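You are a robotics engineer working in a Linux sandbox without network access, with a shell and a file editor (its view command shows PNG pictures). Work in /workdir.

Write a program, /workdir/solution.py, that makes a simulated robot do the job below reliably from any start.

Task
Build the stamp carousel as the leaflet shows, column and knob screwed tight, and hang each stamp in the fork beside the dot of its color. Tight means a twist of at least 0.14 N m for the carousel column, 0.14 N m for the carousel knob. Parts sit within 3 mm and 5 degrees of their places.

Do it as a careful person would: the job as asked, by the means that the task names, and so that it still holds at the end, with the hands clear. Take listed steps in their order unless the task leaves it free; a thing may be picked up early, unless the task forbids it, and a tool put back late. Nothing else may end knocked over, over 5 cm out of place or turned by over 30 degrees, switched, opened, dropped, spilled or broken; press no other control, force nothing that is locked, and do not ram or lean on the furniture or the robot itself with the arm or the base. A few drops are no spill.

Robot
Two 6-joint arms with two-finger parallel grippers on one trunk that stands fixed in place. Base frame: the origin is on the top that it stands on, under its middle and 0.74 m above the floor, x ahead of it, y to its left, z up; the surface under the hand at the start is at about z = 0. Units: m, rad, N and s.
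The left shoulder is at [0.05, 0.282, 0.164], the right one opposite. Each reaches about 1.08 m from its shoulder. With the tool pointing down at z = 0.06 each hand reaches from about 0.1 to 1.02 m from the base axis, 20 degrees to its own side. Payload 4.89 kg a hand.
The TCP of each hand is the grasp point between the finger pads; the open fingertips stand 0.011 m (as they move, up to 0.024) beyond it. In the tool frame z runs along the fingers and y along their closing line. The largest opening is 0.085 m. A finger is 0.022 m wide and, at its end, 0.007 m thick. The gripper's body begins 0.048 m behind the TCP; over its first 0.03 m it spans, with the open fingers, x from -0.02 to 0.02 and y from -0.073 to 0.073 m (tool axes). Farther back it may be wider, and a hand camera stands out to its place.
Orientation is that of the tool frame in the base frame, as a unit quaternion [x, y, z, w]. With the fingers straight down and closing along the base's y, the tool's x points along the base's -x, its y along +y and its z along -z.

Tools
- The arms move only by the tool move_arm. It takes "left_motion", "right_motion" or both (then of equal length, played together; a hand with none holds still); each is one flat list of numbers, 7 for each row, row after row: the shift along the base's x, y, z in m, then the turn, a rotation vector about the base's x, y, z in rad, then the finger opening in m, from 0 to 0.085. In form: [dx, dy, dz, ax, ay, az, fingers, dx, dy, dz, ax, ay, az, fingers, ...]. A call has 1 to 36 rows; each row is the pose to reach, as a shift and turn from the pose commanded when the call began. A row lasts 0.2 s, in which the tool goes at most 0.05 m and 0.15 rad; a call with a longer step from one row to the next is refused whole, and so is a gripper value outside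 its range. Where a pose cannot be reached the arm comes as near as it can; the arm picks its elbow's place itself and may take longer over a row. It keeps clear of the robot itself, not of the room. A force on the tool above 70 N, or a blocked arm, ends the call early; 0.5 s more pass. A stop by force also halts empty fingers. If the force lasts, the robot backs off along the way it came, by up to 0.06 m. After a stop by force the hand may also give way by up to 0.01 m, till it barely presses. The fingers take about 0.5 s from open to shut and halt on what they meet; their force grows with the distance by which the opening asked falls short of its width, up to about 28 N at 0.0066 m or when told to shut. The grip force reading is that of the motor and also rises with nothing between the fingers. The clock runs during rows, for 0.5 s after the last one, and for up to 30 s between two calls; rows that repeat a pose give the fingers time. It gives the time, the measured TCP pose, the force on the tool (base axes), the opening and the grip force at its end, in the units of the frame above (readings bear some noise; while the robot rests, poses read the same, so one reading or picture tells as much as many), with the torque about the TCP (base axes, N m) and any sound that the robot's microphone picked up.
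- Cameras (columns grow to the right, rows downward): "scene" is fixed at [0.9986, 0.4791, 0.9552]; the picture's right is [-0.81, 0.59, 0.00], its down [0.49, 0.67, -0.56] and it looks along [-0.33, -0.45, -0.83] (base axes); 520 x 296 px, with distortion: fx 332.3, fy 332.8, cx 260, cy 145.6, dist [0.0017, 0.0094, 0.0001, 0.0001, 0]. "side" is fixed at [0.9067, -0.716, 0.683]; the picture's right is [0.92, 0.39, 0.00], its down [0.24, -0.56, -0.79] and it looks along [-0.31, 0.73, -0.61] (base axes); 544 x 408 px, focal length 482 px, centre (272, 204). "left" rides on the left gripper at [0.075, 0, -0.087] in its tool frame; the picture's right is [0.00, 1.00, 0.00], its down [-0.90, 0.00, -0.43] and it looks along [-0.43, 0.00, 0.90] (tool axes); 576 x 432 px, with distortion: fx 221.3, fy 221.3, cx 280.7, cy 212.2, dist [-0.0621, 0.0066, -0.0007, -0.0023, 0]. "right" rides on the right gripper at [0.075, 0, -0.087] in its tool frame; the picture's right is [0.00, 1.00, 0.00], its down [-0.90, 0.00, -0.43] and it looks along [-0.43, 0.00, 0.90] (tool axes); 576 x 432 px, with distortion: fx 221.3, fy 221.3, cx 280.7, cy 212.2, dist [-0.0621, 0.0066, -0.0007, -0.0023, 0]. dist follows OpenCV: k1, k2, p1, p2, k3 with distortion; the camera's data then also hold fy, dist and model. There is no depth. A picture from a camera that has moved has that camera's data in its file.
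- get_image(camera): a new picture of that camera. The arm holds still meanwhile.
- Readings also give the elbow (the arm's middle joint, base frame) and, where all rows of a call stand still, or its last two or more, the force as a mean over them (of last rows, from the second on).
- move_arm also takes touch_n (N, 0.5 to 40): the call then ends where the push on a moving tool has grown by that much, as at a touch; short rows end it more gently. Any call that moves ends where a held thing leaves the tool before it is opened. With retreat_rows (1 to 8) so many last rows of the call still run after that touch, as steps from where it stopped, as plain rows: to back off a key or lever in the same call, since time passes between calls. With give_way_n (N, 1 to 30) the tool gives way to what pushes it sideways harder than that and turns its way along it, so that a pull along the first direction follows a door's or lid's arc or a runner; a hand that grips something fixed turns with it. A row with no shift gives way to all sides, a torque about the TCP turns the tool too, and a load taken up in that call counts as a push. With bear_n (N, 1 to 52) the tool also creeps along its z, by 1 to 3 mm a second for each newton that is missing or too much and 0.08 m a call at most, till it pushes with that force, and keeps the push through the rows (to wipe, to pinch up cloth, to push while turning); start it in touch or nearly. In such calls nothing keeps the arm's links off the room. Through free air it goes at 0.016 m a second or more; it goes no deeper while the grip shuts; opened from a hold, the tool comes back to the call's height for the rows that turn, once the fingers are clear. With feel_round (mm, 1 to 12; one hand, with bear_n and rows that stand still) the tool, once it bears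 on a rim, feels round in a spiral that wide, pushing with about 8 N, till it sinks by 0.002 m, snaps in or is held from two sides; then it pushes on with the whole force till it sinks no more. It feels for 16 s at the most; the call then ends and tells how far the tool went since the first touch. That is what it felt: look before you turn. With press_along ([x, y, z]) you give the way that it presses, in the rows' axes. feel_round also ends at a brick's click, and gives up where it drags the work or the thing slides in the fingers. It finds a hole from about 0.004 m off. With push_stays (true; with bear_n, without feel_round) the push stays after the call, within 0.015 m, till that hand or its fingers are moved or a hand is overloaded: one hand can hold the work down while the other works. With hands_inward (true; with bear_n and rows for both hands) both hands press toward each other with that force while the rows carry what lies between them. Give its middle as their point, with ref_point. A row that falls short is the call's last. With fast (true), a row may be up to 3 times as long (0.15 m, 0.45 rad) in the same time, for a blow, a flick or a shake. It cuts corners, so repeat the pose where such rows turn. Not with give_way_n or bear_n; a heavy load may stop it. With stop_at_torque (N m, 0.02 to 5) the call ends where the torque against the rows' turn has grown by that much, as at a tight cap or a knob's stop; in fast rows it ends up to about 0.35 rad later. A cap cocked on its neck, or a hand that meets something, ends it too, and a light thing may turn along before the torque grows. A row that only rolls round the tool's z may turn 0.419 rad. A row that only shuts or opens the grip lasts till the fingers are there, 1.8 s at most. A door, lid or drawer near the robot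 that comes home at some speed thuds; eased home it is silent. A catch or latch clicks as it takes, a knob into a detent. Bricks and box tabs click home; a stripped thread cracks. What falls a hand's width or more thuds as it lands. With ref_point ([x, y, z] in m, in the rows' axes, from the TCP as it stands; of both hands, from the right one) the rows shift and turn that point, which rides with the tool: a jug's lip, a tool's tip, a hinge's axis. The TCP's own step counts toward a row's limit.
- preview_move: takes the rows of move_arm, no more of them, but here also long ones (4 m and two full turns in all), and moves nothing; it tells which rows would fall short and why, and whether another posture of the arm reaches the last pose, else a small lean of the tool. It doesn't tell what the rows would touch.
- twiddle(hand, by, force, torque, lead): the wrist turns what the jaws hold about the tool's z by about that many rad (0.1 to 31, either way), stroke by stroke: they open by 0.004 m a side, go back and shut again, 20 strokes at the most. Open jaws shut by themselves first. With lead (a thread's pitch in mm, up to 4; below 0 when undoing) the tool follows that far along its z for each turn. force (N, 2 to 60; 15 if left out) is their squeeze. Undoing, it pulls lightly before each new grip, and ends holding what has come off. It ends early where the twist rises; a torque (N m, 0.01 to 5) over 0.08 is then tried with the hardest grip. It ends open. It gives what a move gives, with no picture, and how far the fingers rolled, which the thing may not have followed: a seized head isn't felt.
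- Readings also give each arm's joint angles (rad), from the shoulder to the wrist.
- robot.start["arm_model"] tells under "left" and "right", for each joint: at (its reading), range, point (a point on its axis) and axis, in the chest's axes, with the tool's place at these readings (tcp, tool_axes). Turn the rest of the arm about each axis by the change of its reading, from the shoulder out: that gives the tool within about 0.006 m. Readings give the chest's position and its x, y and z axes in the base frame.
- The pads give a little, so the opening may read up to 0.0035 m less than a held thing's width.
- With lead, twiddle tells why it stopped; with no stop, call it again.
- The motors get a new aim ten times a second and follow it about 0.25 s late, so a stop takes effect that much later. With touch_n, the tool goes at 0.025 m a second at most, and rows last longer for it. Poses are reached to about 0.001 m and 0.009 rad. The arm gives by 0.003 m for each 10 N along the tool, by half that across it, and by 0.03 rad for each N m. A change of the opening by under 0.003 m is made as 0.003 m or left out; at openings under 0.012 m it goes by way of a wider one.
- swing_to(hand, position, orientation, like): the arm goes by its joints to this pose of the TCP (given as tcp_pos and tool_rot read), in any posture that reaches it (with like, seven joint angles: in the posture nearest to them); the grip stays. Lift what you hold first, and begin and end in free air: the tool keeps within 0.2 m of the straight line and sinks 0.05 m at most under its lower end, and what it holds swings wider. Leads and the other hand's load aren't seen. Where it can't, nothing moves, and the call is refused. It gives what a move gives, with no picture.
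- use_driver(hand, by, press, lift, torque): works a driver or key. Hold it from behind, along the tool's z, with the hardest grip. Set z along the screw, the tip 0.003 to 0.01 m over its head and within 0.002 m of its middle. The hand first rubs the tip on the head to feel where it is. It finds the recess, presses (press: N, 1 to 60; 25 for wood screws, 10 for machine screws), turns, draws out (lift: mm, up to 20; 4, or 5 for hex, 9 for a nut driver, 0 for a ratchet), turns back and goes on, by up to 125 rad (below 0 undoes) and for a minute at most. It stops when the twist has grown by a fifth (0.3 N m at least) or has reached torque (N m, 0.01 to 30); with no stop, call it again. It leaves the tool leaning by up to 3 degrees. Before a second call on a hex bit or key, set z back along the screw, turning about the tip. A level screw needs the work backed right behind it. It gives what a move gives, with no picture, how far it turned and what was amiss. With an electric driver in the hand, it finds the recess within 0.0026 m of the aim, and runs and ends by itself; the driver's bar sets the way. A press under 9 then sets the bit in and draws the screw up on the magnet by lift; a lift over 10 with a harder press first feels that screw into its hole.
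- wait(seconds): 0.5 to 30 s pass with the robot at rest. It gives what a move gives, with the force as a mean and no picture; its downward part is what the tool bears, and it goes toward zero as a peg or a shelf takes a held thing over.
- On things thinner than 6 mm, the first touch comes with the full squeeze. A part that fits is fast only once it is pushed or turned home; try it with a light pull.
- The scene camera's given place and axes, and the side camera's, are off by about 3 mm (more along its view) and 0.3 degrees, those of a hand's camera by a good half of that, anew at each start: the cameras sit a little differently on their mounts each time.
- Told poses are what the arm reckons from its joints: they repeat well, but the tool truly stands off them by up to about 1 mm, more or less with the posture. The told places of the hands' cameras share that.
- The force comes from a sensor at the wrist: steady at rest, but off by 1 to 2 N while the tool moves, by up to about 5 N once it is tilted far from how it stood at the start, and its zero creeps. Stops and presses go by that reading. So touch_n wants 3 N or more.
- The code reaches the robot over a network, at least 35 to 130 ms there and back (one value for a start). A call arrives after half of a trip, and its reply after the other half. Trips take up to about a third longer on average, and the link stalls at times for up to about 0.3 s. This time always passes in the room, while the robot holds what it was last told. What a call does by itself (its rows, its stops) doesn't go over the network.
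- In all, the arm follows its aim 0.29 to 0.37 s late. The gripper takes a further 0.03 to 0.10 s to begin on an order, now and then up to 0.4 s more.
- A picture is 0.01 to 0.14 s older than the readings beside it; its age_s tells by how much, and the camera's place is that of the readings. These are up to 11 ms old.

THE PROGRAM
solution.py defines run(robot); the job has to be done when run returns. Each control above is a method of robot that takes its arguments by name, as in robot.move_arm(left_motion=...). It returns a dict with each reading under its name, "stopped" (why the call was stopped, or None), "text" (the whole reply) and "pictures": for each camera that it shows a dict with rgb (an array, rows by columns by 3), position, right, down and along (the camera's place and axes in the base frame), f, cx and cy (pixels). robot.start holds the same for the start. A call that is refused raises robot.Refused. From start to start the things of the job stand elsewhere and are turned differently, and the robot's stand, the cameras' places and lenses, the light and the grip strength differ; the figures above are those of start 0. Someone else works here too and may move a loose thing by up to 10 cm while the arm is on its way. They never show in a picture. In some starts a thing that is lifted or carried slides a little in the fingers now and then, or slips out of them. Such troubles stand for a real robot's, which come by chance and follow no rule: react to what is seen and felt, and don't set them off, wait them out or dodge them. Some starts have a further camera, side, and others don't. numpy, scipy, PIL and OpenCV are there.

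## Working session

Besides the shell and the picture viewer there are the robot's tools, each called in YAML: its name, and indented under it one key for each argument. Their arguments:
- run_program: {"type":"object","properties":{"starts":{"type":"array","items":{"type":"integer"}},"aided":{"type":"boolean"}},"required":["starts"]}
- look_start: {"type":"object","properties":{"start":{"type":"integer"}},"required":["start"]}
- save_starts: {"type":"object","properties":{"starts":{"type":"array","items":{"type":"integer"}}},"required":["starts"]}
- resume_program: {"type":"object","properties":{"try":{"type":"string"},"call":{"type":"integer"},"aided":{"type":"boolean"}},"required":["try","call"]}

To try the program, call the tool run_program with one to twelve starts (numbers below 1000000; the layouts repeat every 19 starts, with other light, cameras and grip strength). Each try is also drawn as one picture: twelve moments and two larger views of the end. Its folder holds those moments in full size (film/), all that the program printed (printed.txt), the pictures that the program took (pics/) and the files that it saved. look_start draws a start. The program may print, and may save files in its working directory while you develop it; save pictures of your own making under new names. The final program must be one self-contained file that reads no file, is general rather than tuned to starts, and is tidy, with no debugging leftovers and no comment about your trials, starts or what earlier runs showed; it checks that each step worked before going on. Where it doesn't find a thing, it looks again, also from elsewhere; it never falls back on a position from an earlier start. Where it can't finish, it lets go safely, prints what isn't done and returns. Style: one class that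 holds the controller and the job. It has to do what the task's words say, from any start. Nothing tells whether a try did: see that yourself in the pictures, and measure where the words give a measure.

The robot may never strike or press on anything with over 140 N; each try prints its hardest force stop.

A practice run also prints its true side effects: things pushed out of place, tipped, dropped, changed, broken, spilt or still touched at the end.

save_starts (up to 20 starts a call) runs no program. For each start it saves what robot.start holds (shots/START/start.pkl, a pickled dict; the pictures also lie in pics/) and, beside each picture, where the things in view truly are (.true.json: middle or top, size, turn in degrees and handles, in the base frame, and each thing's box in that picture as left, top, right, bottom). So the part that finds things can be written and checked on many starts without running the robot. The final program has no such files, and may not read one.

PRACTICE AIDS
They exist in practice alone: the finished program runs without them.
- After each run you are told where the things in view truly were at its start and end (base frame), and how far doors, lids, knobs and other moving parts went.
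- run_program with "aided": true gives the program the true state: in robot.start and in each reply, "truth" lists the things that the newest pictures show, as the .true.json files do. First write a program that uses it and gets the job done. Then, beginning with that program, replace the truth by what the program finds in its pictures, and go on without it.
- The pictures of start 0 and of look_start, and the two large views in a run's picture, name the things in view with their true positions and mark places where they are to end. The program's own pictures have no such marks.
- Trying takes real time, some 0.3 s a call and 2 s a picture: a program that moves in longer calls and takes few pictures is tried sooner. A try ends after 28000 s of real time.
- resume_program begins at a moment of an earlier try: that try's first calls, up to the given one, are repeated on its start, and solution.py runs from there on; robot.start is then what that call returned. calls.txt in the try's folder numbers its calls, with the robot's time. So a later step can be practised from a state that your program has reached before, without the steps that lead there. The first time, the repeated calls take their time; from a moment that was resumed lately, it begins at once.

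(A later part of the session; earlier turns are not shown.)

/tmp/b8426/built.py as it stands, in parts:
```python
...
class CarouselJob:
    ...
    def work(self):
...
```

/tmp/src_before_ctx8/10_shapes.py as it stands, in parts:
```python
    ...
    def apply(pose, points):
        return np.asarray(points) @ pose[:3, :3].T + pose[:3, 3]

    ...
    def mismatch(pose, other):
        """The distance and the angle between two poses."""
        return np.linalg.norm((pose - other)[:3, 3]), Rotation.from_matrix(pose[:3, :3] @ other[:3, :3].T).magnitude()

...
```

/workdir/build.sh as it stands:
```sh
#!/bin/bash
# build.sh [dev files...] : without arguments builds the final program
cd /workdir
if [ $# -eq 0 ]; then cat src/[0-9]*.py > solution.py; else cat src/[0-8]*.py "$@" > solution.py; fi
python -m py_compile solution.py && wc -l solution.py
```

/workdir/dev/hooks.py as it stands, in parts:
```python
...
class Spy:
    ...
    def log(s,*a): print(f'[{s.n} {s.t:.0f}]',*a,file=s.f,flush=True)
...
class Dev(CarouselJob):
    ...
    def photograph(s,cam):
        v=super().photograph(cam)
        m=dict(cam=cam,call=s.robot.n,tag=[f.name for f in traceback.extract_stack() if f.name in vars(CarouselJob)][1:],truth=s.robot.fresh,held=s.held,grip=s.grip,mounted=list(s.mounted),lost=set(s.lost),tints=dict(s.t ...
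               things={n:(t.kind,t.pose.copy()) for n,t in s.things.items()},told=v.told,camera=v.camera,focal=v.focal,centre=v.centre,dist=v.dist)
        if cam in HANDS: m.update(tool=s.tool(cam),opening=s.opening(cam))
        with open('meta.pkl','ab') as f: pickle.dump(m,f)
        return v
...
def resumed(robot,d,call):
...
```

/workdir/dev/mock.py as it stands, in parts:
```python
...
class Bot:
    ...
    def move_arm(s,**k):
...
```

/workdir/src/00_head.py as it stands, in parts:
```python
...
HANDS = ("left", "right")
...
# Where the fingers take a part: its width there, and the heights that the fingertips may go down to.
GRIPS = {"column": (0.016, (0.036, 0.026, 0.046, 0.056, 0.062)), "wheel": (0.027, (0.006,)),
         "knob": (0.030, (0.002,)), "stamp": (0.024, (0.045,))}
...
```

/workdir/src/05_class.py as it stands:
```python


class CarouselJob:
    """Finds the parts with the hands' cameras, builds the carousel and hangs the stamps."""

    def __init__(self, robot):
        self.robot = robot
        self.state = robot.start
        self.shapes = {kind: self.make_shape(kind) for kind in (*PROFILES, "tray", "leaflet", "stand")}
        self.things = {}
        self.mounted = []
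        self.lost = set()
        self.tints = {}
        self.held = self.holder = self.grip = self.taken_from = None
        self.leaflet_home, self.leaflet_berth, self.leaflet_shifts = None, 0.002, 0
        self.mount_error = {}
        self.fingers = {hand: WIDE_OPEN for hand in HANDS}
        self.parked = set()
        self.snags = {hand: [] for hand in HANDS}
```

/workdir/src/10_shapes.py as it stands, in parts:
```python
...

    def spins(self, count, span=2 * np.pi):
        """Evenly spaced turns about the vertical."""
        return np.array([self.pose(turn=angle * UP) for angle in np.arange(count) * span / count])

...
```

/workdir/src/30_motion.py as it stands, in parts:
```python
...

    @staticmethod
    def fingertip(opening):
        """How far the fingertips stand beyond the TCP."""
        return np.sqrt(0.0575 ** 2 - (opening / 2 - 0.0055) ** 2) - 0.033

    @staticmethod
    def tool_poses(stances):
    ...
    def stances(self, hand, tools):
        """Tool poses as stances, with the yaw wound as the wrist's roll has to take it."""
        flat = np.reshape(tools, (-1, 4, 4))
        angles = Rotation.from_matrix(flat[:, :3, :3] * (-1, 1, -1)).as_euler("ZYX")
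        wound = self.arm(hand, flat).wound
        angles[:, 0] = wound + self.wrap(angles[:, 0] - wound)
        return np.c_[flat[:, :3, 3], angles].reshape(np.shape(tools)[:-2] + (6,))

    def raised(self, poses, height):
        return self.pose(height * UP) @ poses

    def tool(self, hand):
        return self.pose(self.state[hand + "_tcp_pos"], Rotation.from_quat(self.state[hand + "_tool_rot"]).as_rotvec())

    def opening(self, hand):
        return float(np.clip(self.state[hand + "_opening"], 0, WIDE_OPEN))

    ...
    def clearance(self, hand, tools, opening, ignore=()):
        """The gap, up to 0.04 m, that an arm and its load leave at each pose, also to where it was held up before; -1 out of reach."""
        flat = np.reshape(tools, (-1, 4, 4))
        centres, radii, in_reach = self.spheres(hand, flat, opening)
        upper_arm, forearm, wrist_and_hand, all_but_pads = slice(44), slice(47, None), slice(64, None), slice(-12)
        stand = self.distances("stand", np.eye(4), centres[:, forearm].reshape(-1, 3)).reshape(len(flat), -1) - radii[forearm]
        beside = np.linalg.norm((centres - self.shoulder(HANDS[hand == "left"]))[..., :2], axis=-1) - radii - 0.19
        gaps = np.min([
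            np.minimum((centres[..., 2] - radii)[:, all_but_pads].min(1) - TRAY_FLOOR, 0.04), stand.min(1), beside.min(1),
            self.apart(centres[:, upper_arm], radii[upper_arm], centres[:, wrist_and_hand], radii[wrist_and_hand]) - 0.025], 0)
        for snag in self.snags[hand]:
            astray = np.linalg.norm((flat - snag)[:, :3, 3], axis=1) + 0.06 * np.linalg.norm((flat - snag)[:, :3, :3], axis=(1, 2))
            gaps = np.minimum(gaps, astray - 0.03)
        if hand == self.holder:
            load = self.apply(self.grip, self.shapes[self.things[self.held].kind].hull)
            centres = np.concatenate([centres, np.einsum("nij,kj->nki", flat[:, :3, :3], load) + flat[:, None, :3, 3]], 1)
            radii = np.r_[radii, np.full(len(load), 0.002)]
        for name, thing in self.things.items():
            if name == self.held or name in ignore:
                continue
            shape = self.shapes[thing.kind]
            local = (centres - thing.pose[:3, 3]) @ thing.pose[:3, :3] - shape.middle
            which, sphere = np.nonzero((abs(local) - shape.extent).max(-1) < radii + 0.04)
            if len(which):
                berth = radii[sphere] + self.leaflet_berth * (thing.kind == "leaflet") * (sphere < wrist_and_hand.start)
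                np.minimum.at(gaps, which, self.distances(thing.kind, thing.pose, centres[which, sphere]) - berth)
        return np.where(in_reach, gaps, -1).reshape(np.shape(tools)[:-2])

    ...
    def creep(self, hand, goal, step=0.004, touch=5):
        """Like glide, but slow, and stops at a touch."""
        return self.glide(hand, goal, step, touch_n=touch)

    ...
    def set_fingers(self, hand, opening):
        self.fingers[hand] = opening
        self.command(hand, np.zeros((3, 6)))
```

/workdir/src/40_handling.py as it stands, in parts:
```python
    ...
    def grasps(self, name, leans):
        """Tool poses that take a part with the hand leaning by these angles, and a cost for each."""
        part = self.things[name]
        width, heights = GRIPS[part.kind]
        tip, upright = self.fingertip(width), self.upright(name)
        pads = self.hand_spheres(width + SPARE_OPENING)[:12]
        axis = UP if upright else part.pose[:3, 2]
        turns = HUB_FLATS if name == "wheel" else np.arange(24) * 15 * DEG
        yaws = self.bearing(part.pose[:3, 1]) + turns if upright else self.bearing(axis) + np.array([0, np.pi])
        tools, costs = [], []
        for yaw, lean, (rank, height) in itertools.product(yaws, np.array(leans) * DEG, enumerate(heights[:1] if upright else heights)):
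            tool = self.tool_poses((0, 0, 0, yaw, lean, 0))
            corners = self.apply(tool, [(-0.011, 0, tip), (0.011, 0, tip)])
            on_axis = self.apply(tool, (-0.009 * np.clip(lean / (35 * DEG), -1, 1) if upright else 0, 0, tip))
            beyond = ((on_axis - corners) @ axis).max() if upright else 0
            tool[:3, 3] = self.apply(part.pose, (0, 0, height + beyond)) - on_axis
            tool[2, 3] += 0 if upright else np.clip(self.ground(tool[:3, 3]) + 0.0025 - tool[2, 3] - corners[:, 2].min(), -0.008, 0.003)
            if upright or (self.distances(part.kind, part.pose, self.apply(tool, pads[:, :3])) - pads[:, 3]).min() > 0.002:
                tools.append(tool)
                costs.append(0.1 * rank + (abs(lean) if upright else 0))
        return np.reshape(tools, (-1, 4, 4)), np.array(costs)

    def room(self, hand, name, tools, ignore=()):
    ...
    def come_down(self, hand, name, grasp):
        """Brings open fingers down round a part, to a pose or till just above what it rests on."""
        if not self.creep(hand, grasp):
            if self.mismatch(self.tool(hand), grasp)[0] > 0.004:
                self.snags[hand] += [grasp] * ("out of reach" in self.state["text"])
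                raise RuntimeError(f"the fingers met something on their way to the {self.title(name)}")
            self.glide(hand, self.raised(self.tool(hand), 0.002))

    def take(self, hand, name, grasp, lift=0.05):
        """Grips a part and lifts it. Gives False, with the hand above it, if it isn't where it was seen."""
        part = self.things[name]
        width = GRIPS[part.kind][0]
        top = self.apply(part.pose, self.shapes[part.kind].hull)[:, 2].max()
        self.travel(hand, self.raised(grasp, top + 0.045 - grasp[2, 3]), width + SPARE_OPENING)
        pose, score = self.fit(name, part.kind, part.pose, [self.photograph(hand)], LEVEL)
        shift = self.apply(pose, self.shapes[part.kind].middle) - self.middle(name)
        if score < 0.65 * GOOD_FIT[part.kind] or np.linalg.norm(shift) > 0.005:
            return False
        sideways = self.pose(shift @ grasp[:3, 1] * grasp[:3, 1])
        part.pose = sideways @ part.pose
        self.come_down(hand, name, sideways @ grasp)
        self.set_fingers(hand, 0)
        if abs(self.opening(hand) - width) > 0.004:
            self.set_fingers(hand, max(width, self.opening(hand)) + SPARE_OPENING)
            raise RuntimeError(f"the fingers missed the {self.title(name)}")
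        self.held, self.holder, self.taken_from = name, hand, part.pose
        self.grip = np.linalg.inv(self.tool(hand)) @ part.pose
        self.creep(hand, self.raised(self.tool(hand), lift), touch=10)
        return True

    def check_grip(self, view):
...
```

View /tmp/m.png

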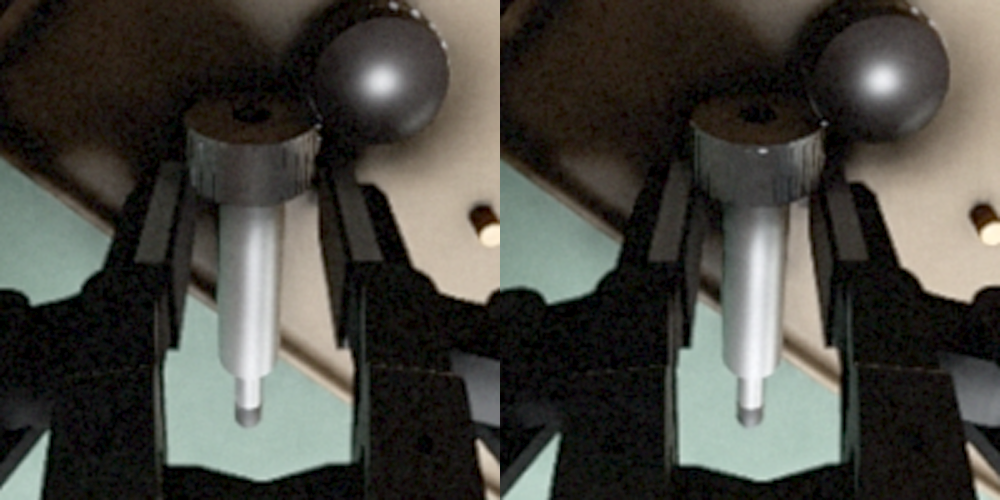

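```bash
cd /workdir && python - <<'EOF'
def sub(p,a,b):
    s=open(p).read(); assert a in s,(p,a); open(p,'w').write(s.replace(a,b))
sub('src/00_head.py','(0.036, 0.026, 0.046, 0.056, 0.062)','(0.036, 0.031, 0.046, 0.056, 0.062)')
sub('src/05_class.py','''        self.snags = {hand: [] for hand in HANDS}
''','''        self.snags = {hand: [] for hand in HANDS}
        self.misses = []
''')
sub('src/10_shapes.py','''    def spins(self''','''    @staticmethod
    def astray(poses, other):
        """How far poses of the tool differ from another one, with the turn counted as a distance."""
        return np.linalg.norm((poses - other)[:, :3, 3], axis=1) + 0.06 * np.linalg.norm((poses - other)[:, :3, :3], axis=(1, 2))

    def spins(self''')
sub('src/30_motion.py','''            astray = np.linalg.norm((flat - snag)[:, :3, 3], axis=1) + 0.06 * np.linalg.norm((flat - snag)[:, :3, :3], axis=(1, 2))
            gaps = np.minimum(gaps, astray - 0.03)
''','''            gaps = np.minimum(gaps, self.astray(flat, snag) - 0.03)
''')
sub('src/40_handling.py','''        return np.reshape(tools, (-1, 4, 4)), np.array(costs)
''','''        tools = np.reshape(tools, (-1, 4, 4))
        return tools, np.array(costs) + sum(2 * np.exp(-self.astray(tools, miss) / 0.02) for miss in self.misses)
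''')
sub('src/40_handling.py','''        self.come_down(hand, name, sideways @ grasp)
''','''        self.misses.append(grasp)
        self.come_down(hand, name, sideways @ grasp)
''')
sub('src/40_handling.py','''lift), touch=10)
        return True''','''lift), touch=10)
        self.misses.pop()
        return True''')
EOF
sed -n '108,116p' runs/029_start130/calls.txt | tr '\n' ';'; cat > dev/exp24.py <<'EOF'

def run(robot):
    j=resumed(robot,'029_start130',112); h='left'; name='column'
    T=j.tool(h); G,_=j.grasps(name,(52,)); g=G[np.argmin([np.dot(j.mismatch(x,j.raised(T,-.045)),(1,.1)) for x in G])]
    print(j.stances(h,[T,g]).round(4), j.apply(g,[(x,0,j.fingertip(.016)) for x in (-.011,.011)]).round(4))
    r=j.creep(h,g); print(r,j.tool(h)[:3,3],j.state[h+'_ft_force']); j.photograph(h)
    j.set_fingers(h,0); print(j.opening(h),j.tool(h)[:3,3],j.state[h+'_ft_force'],j.state[h+'_grasp_force'],j.robot.T['column']['centre']); j.photograph(h)
    for k in range(5):
        j.creep(h,j.raised(j.tool(h),.01),touch=10); j.photograph(h); print(j.opening(h),j.tool(h)[2,3],j.state[h+'_ft_force'],j.robot.T['column']['centre'],j.robot.T['column']['tilt'])
EOF
./build.sh dev/hooks.py dev/exp24.py
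```

```text
108 262.8 s move_arm;109 266.9 s move_arm;110 269.7 s move_arm;111 271.7 s move_arm;112 271.9 s get_image;113 275.7 s move_arm;114 277.3 s move_arm;115 279.5 s move_arm;116 282.9 s move_arm;1715 solution.py
```

resume_program:
  try: "029_start130"
  call: 112
  aided: true

```text
start 130: the program ran to its end; ended at 287 s after 14 calls; force stops 0; side effects: none; picture: runs/031_start130/film.png
truly, at the start (base frame, m): carousel foot middle [0.508, 0.049, 0.016], turned -43.0 degrees; carousel wheel middle [0.522, -0.237, 0.012], turned 100.0 degrees; paid stamp middle [0.535, 0.336, 0.038], turned 168.0 degrees; copy stamp middle [0.642, -0.33, 0.038], turned 68.0 degrees; draft stamp middle [0.614, 0.4, 0.038], turned 17.0 degrees; posted stamp middle [0.668, -0.187, 0.038], turned 95.0 degrees; entered stamp middle [0.579, 0.254, 0.038], turned 95.0 degrees; overdue stamp middle [0.658, 0.27, 0.038], turned 111.0 degrees; filed stamp middle [0.531, 0.413, 0.038], turned -92.0 degrees; void stamp middle [0.643, 0.343, 0.038], turned 103.0 degrees; carousel column middle [0.444, 0.324, 0.017], turned -143.0 degrees; carousel knob middle [0.462, 0.384, 0.014], turned 101.0 degrees; stamp tray middle [0.55, 0.325, 0.007], turned 101.0 degrees; wheel tray middle [0.556, -0.243, 0.006], turned 80.0 degrees
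truly, at the end (base frame, m): carousel foot middle [0.508, 0.049, 0.016], turned -43.0 degrees; carousel wheel middle [0.522, -0.237, 0.012], turned 100.0 degrees; paid stamp middle [0.535, 0.336, 0.038], turned 168.0 degrees; copy stamp middle [0.642, -0.33, 0.038], turned 68.0 degrees; draft stamp middle [0.614, 0.4, 0.038], turned 17.0 degrees; posted stamp middle [0.668, -0.187, 0.038], turned 95.0 degrees; entered stamp middle [0.579, 0.254, 0.038], turned 95.0 degrees; overdue stamp middle [0.658, 0.27, 0.038], turned 111.0 degrees; filed stamp middle [0.531, 0.413, 0.038], turned -92.0 degrees; void stamp middle [0.643, 0.343, 0.038], turned 103.0 degrees; carousel column middle [0.659, 0.132, 0.01], turned -23.0 degrees; carousel knob middle [0.462, 0.384, 0.014], turned 101.0 degrees; stamp tray middle [0.55, 0.325, 0.007], turned 101.0 degrees; wheel tray middle [0.556, -0.243, 0.006], turned 80.0 degrees; carousel leaflet middle [0.203, 0.115, 0.133], turned 69.0 degrees
[[ 6.6040e-01  1.3000e-01  7.6700e-02 -1.7710e+00  9.0890e-01 -1.0000e-04]
 [ 6.6070e-01  1.3030e-01  2.6200e-02 -1.7694e+00  9.0760e-01  0.0000e+00]] [[0.6631 0.1425 0.0025]
 [0.6658 0.1558 0.0198]]
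True [0.6607 0.1307 0.026 ] [-0.2, -0.6, 0.5]
0.016 [0.6607 0.1307 0.0262] [0.0, -0.6, 1.4] 41.0 [0.662, 0.138, 0.01]
0.016 0.0365 [-0.1, -0.8, -1.4] [0.662, 0.138, 0.02] 95
0.0 0.0465 [0.0, -0.7, -0.3] [0.659, 0.132, 0.01] 95
0.0 0.0563 [-0.2, -0.4, -0.2] [0.659, 0.132, 0.01] 95
0.0 0.0666 [0.2, -0.6, -0.2] [0.659, 0.132, 0.01] 95
0.0 0.0763 [0.2, -0.5, -0.3] [0.659, 0.132, 0.01] 95
```

```bash
cd /workdir && cat > dev/chaos.py <<'EOF'

class Chaos(Dev):
    P=dict(column=0,wheel=.4,knob=.5)
    def __init__(s,robot):
        super().__init__(robot); s.rng=np.random.default_rng(int(robot.start['pictures']['scene']['rgb'].sum())); s.dropped=set(); s.doom=None
    def take(s,h,n,g,*a):
        s.doom=None
        if n not in s.dropped and n not in s.mounted:
            s.dropped.add(n)
            if s.rng.random()<s.P.get(n,.35): s.doom=int(s.rng.integers(0,4))
        return super().take(h,n,g,*a)
    def command(s,h,shifts,**o):
        if h==s.holder and s.doom is not None:
            s.doom-=1
            if s.doom<0 and 'bear_n' not in o and s.held not in s.mounted:
                s.doom=None; n=max(1,int(len(shifts)*s.rng.uniform(.2,.9))); k=h+'_motion'
                r=s.robot.move_arm(**{k:np.c_[shifts[:n],np.zeros(n)].ravel().tolist()}); s.log('DROP',s.held,np.round(r[h+'_tcp_pos'],3))
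                s.robot.move_arm(**{k:([0]*6+[s.opening(h)+.01])*4}); shifts=np.zeros((4,6)); o={}
        return super().command(h,shifts,**o)
def run(robot):
    j=Chaos(robot); t0=time.process_time()
    try: j.work()
    except Exception: j.log(traceback.format_exc()); print(traceback.format_exc()[-300:])
    j.log('END cpu',round(time.process_time()-t0))
EOF
./build.sh dev/hooks.py dev/chaos.py
```

```text
1730 solution.py
```

run_program:
  starts: [124,116,118,122,131,132]
  aided: true

```text
start 124: the program ran to its end; ended at 1198 s after 357 calls; force stops 0; side effects: none; picture: runs/032_start124/film.png
truly, at the start (base frame, m): carousel foot middle [0.486, 0.052, 0.016], turned -92.0 degrees; carousel wheel middle [0.494, -0.249, 0.012], turned 109.0 degrees; paid stamp middle [0.575, 0.287, 0.038], turned 103.0 degrees; copy stamp middle [0.628, -0.321, 0.038], turned 77.0 degrees; draft stamp middle [0.604, 0.382, 0.038], turned 122.0 degrees; posted stamp middle [0.629, -0.176, 0.038], turned 104.0 degrees; entered stamp middle [0.584, 0.213, 0.038], turned 90.0 degrees; overdue stamp middle [0.663, 0.222, 0.038], turned 106.0 degrees; filed stamp middle [0.584, 0.461, 0.034], turned 71.0 degrees; void stamp middle [0.647, 0.285, 0.038], turned 89.0 degrees; carousel column middle [0.431, 0.306, 0.019], turned 57.0 degrees; carousel knob middle [0.486, 0.334, 0.014], turned 61.0 degrees; stamp tray middle [0.56, 0.286, 0.007], turned 96.0 degrees; wheel tray middle [0.529, -0.25, 0.006], turned 89.0 degrees; carousel leaflet middle [0.205, -0.028, 0.133], turned 80.0 degrees
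truly, at the end (base frame, m): carousel foot middle [0.485, 0.05, 0.016], turned -93.0 degrees; carousel wheel middle [0.485, 0.05, 0.098], turned 109.0 degrees; paid stamp middle [0.575, 0.287, 0.038], turned 103.0 degrees; copy stamp middle [0.628, -0.321, 0.038], turned 77.0 degrees; draft stamp middle [0.604, 0.382, 0.038], turned 122.0 degrees; posted stamp middle [0.629, -0.176, 0.038], turned 104.0 degrees; entered stamp middle [0.584, 0.213, 0.038], turned 90.0 degrees; overdue stamp middle [0.663, 0.222, 0.038], turned 106.0 degrees; filed stamp middle [0.584, 0.461, 0.034], turned 71.0 degrees; void stamp middle [0.647, 0.285, 0.038], turned 89.0 degrees; carousel column middle [0.485, 0.05, 0.068], turned 105.0 degrees; carousel knob middle [0.485, 0.05, 0.116], turned -134.0 degrees
Setback: the knob slipped out of the fingers.
Setback: the knob doesn't screw in.
Setback: the knob doesn't screw in.
Setback: the knob doesn't screw in.
Setback: the knob doesn't screw in.
Setback: the knob doesn't screw in.
Setback: the knob doesn't screw in.
Not done: mounting the knob, hanging the red stamp, hanging the yellow stamp, hanging the white stamp, hanging the purple stamp, hanging the blue stamp, hanging the green stamp, hanging the orange stamp, hanging the black stamp, the last check.

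start 116: the program ran to its end; ended at 1703 s after 664 calls; force stops 0; side effects: none; picture: runs/032_start116/film.png
truly, at the start (base frame, m): carousel foot middle [0.478, 0.022, 0.016], turned 19.0 degrees; carousel wheel middle [0.439, -0.246, 0.012], turned 122.0 degrees; paid stamp middle [0.515, 0.255, 0.038], turned 101.0 degrees; copy stamp middle [0.586, -0.288, 0.038], turned 90.0 degrees; draft stamp middle [0.59, 0.423, 0.034], turned 8.0 degrees; posted stamp middle [0.557, -0.146, 0.038], turned 117.0 degrees; entered stamp middle [0.52, 0.18, 0.038], turned 88.0 degrees; overdue stamp middle [0.599, 0.186, 0.038], turned 104.0 degrees; filed stamp middle [0.47, 0.287, 0.038], turned -89.0 degrees; void stamp middle [0.594, 0.261, 0.038], turned 96.0 degrees; carousel column middle [0.425, 0.249, 0.052], turned 94.0 degrees; carousel knob middle [0.427, 0.347, 0.014], turned -144.0 degrees; stamp tray middle [0.5, 0.254, 0.007], turned 94.0 degrees; wheel tray middle [0.474, -0.239, 0.006], turned 102.0 degrees; carousel leaflet middle [0.191, -0.034, 0.133], turned 89.0 degrees
truly, at the end (base frame, m): carousel foot middle [0.475, 0.023, 0.016], turned 12.0 degrees; carousel wheel middle [0.475, 0.024, 0.098], turned -176.0 degrees; paid stamp middle [0.47, 0.089, 0.087], turned -176.0 degrees; copy stamp middle [0.424, 0.067, 0.087], turned -132.0 degrees; draft stamp middle [0.408, 0.018, 0.087], turned -86.0 degrees; posted stamp middle [0.432, -0.026, 0.087], turned -41.0 degrees; entered stamp middle [0.48, -0.041, 0.087], turned 8.0 degrees; overdue stamp middle [0.525, -0.019, 0.087], turned 48.0 degrees; filed stamp middle [0.54, 0.027, 0.087], turned 90.0 degrees; void stamp middle [0.518, 0.074, 0.087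], turned 139.0 degrees; carousel column middle [0.475, 0.023, 0.068], turned 93.0 degrees; carousel knob middle [0.475, 0.023, 0.117], turned -135.0 degrees; wheel tray middle [0.474, -0.239, 0.006], turned 102.0 degrees; carousel leaflet middle [0.191, -0.034, 0.133], turned 89.0 degrees
Setback: the purple stamp slipped out of the fingers.
Setback: the blue stamp slipped out of the fingers.
Setback: the orange stamp slipped out of the fingers.
Setback: the black stamp slipped out of the fingers.
Setback: the black stamp slipped out of the fingers.
The carousel is built and all stamps hang in their forks.

start 118: the program ran to its end; ended at 1650 s after 764 calls; force stops 0; side effects: none; picture: runs/032_start118/film.png
truly, at the start (base frame, m): carousel foot middle [0.546, 0.061, 0.016], turned 80.0 degrees; carousel wheel middle [0.493, -0.175, 0.012], turned 112.0 degrees; paid stamp middle [0.568, 0.289, 0.038], turned 133.0 degrees; copy stamp middle [0.631, -0.241, 0.038], turned 80.0 degrees; draft stamp middle [0.518, 0.46, 0.034], turned 157.0 degrees; posted stamp middle [0.626, -0.096, 0.038], turned 107.0 degrees; entered stamp middle [0.565, 0.225, 0.038], turned 84.0 degrees; overdue stamp middle [0.645, 0.225, 0.038], turned 100.0 degrees; filed stamp middle [0.586, 0.366, 0.038], turned 126.0 degrees; void stamp middle [0.641, 0.315, 0.038], turned -97.0 degrees; carousel column middle [0.475, 0.3, 0.052], turned 90.0 degrees; carousel knob middle [0.455, 0.363, 0.014], turned -22.0 degrees; wheel tray middle [0.528, -0.174, 0.006], turned 92.0 degrees; stamp tray middle [0.55, 0.3, 0.007], turned 90.0 degrees; carousel leaflet middle [0.211, 0.007, 0.133], turned 74.0 degrees
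truly, at the end (base frame, m): carousel foot middle [0.544, 0.063, 0.016], turned 79.0 degrees; carousel wheel middle [0.544, 0.063, 0.098], turned 137.0 degrees; paid stamp middle [0.568, 0.289, 0.038], turned 133.0 degrees; copy stamp middle [0.631, -0.241, 0.038], turned 80.0 degrees; draft stamp middle [0.518, 0.46, 0.034], turned 157.0 degrees; posted stamp middle [0.626, -0.096, 0.038], turned 107.0 degrees; entered stamp middle [0.565, 0.225, 0.038], turned 84.0 degrees; overdue stamp middle [0.645, 0.225, 0.038], turned 100.0 degrees; filed stamp middle [0.586, 0.366, 0.038], turned 126.0 degrees; void stamp middle [0.641, 0.315, 0.038], turned -97.0 degrees; carousel column middle [0.544, 0.063, 0.068], turned 90.0 degrees; carousel knob middle [0.455, 0.363, 0.014], turned -22.0 degrees
Setback: the wheel slipped out of the fingers.
Setback: the foot can't be made out.
Setback: the foot can't be made out.
Setback: the foot can't be made out.
Setback: the foot can't be made out.
Setback: the foot can't be made out.
Setback: the foot can't be made out.
Not done: mounting the wheel, mounting the knob, hanging the red stamp, hanging the yellow stamp, hanging the white stamp, hanging the purple stamp, hanging the blue stamp, hanging the green stamp, hanging the orange stamp, hanging the black stamp, the last check.

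start 122: the program ran to its end; ended at 1391 s after 525 calls; force stops 0; side effects: none; picture: runs/032_start122/film.png
truly, at the start (base frame, m): carousel foot middle [0.498, 0.046, 0.016], turned 59.0 degrees; carousel wheel middle [0.502, -0.239, 0.012], turned 110.0 degrees; paid stamp middle [0.584, 0.305, 0.038], turned -179.0 degrees; copy stamp middle [0.637, -0.309, 0.038], turned 78.0 degrees; draft stamp middle [0.639, 0.463, 0.034], turned -115.0 degrees; posted stamp middle [0.637, -0.164, 0.038], turned 105.0 degrees; entered stamp middle [0.558, 0.218, 0.038], turned 83.0 degrees; overdue stamp middle [0.638, 0.217, 0.038], turned 99.0 degrees; filed stamp middle [0.548, 0.465, 0.034], turned -131.0 degrees; void stamp middle [0.64, 0.292, 0.038], turned 91.0 degrees; carousel column middle [0.47, 0.295, 0.052], turned 89.0 degrees; carousel knob middle [0.514, 0.344, 0.014], turned 5.0 degrees; wheel tray middle [0.537, -0.239, 0.006], turned 90.0 degrees; stamp tray middle [0.545, 0.294, 0.007], turned 89.0 degrees; carousel leaflet middle [0.212, 0.001, 0.133], turned 85.0 degrees
truly, at the end (base frame, m): carousel foot middle [0.497, 0.048, 0.016], turned 53.0 degrees; carousel wheel middle [0.498, 0.047, 0.098], turned 112.0 degrees; paid stamp middle [0.56, 0.071, 0.087], turned 112.0 degrees; copy stamp middle [0.524, 0.108, 0.087], turned 157.0 degrees; draft stamp middle [0.473, 0.109, 0.087], turned -159.0 degrees; posted stamp middle [0.437, 0.074, 0.087], turned -113.0 degrees; entered stamp middle [0.435, 0.023, 0.087], turned -68.0 degrees; overdue stamp middle [0.471, -0.013, 0.087], turned -23.0 degrees; filed stamp middle [0.522, -0.014, 0.087], turned 22.0 degrees; void stamp middle [0.559, 0.021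, 0.087], turned 66.0 degrees; carousel column middle [0.497, 0.048, 0.068], turned 84.0 degrees; carousel knob middle [0.497, 0.048, 0.117], turned 9.0 degrees
Setback: the red stamp slipped out of the fingers.
Setback: the orange stamp slipped out of the fingers.
Setback: the black stamp slipped out of the fingers.
The carousel is built and all stamps hang in their forks.

start 131: the program ran to its end; ended at 1498 s after 561 calls; force stops 0; side effects: none; picture: runs/032_start131/film.png
truly, at the start (base frame, m): carousel foot middle [0.496, 0.047, 0.016], turned -74.0 degrees; carousel wheel middle [0.516, -0.208, 0.012], turned 114.0 degrees; paid stamp middle [0.575, 0.289, 0.038], turned 98.0 degrees; copy stamp middle [0.656, -0.267, 0.038], turned 82.0 degrees; draft stamp middle [0.632, 0.344, 0.038], turned 35.0 degrees; posted stamp middle [0.645, -0.123, 0.038], turned 109.0 degrees; entered stamp middle [0.576, 0.214, 0.038], turned 85.0 degrees; overdue stamp middle [0.656, 0.215, 0.038], turned 101.0 degrees; filed stamp middle [0.636, 0.47, 0.034], turned 57.0 degrees; void stamp middle [0.631, 0.294, 0.038], turned -9.0 degrees; carousel column middle [0.514, 0.283, 0.014], turned 51.0 degrees; carousel knob middle [0.455, 0.45, 0.01], turned -50.0 degrees; wheel tray middle [0.551, -0.205, 0.006], turned 94.0 degrees; stamp tray middle [0.56, 0.289, 0.007], turned 91.0 degrees
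truly, at the end (base frame, m): carousel foot middle [0.493, 0.049, 0.016], turned -76.0 degrees; carousel wheel middle [0.494, 0.049, 0.098], turned -177.0 degrees; paid stamp middle [0.49, 0.117, 0.087], turned -179.0 degrees; copy stamp middle [0.444, 0.093, 0.087], turned -132.0 degrees; draft stamp middle [0.426, 0.045, 0.087], turned -86.0 degrees; posted stamp middle [0.449, 0.0, 0.087], turned -42.0 degrees; entered stamp middle [0.497, -0.017, 0.087], turned 3.0 degrees; overdue stamp middle [0.543, 0.005, 0.087], turned 47.0 degrees; filed stamp middle [0.561, 0.052, 0.087], turned 94.0 degrees; void stamp middle [0.537, 0.098, 0.087], turned 138.0 degrees; carousel column middle [0.493, 0.049, 0.068], turned -155.0 degrees; carousel knob middle [0.493, 0.049, 0.117], turned -48.0 degrees
Setback: the column slipped out of the fingers.
Setback: the wheel slipped out of the fingers.
Setback: the knob slipped out of the fingers.
Setback: the black stamp slipped out of the fingers.
The carousel is built and all stamps hang in their forks.

start 132: the program ran to its end; ended at 1928 s after 708 calls; force stops 0; side effects: none; picture: runs/032_start132/film.png
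truly, at the start (base frame, m): carousel foot middle [0.533, -0.033, 0.016], turned 30.0 degrees; carousel wheel middle [0.536, -0.342, 0.012], turned 108.0 degrees; paid stamp middle [0.53, 0.207, 0.038], turned -142.0 degrees; copy stamp middle [0.669, -0.417, 0.038], turned 76.0 degrees; draft stamp middle [0.571, 0.364, 0.034], turned -1.0 degrees; posted stamp middle [0.674, -0.272, 0.038], turned 103.0 degrees; entered stamp middle [0.565, 0.125, 0.038], turned 84.0 degrees; overdue stamp middle [0.645, 0.125, 0.038], turned 100.0 degrees; filed stamp middle [0.495, 0.291, 0.038], turned -152.0 degrees; void stamp middle [0.645, 0.2, 0.038], turned 92.0 degrees; carousel column middle [0.449, 0.24, 0.014], turned 92.0 degrees; carousel knob middle [0.475, 0.349, 0.01], turned 43.0 degrees; wheel tray middle [0.571, -0.344, 0.006], turned 88.0 degrees; stamp tray middle [0.55, 0.2, 0.007], turned 90.0 degrees; carousel leaflet middle [0.233, 0.019, 0.133], turned 79.0 degrees
truly, at the end (base frame, m): carousel foot middle [0.531, -0.033, 0.016], turned 22.0 degrees; carousel wheel middle [0.531, -0.033, 0.098], turned 113.0 degrees; paid stamp middle [0.591, -0.007, 0.087], turned 114.0 degrees; copy stamp middle [0.555, 0.029, 0.087], turned 158.0 degrees; draft stamp middle [0.504, 0.028, 0.087], turned -156.0 degrees; posted stamp middle [0.47, -0.009, 0.087], turned -113.0 degrees; entered stamp middle [0.469, -0.06, 0.087], turned -67.0 degrees; overdue stamp middle [0.506, -0.093, 0.087], turned -21.0 degrees; filed stamp middle [0.558, -0.094, 0.087], turned 23.0 degrees; void stamp middle [0.593, -0.057, 0.087], turned 70.0 degrees; carousel column middle [0.531, -0.033, 0.068], turned -27.0 degrees; carousel knob middle [0.531, -0.033, 0.117],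 turned 53.0 degrees
Setback: the knob slipped out of the fingers.
Setback: the red stamp slipped out of the fingers.
Setback: the yellow stamp slipped out of the fingers.
Setback: the purple stamp slipped out of the fingers.
Setback: the green stamp slipped out of the fingers.
Setback: the black stamp slipped out of the fingers.
The carousel is built and all stamps hang in their forks.
```

```bash
cd /workdir; wc -l src/*; ls runs | tail -20
```

```text
   64 src/00_head.py
   20 src/05_class.py
  180 src/10_shapes.py
  224 src/20_vision.py
  160 src/25_recognition.py
  249 src/30_motion.py
  159 src/35_looking.py
  207 src/40_handling.py
   72 src/45_leaflet.py
  240 src/50_job.py
    4 src/90_tail.py
 1579 total
028_start109
028_start110
028_start111
028_start83
029_start117
029_start121
029_start124
029_start126
029_start127
029_start128
029_start129
029_start130
030_start124
031_start130
032_start116
032_start118
032_start122
032_start124
032_start131
032_start132
```

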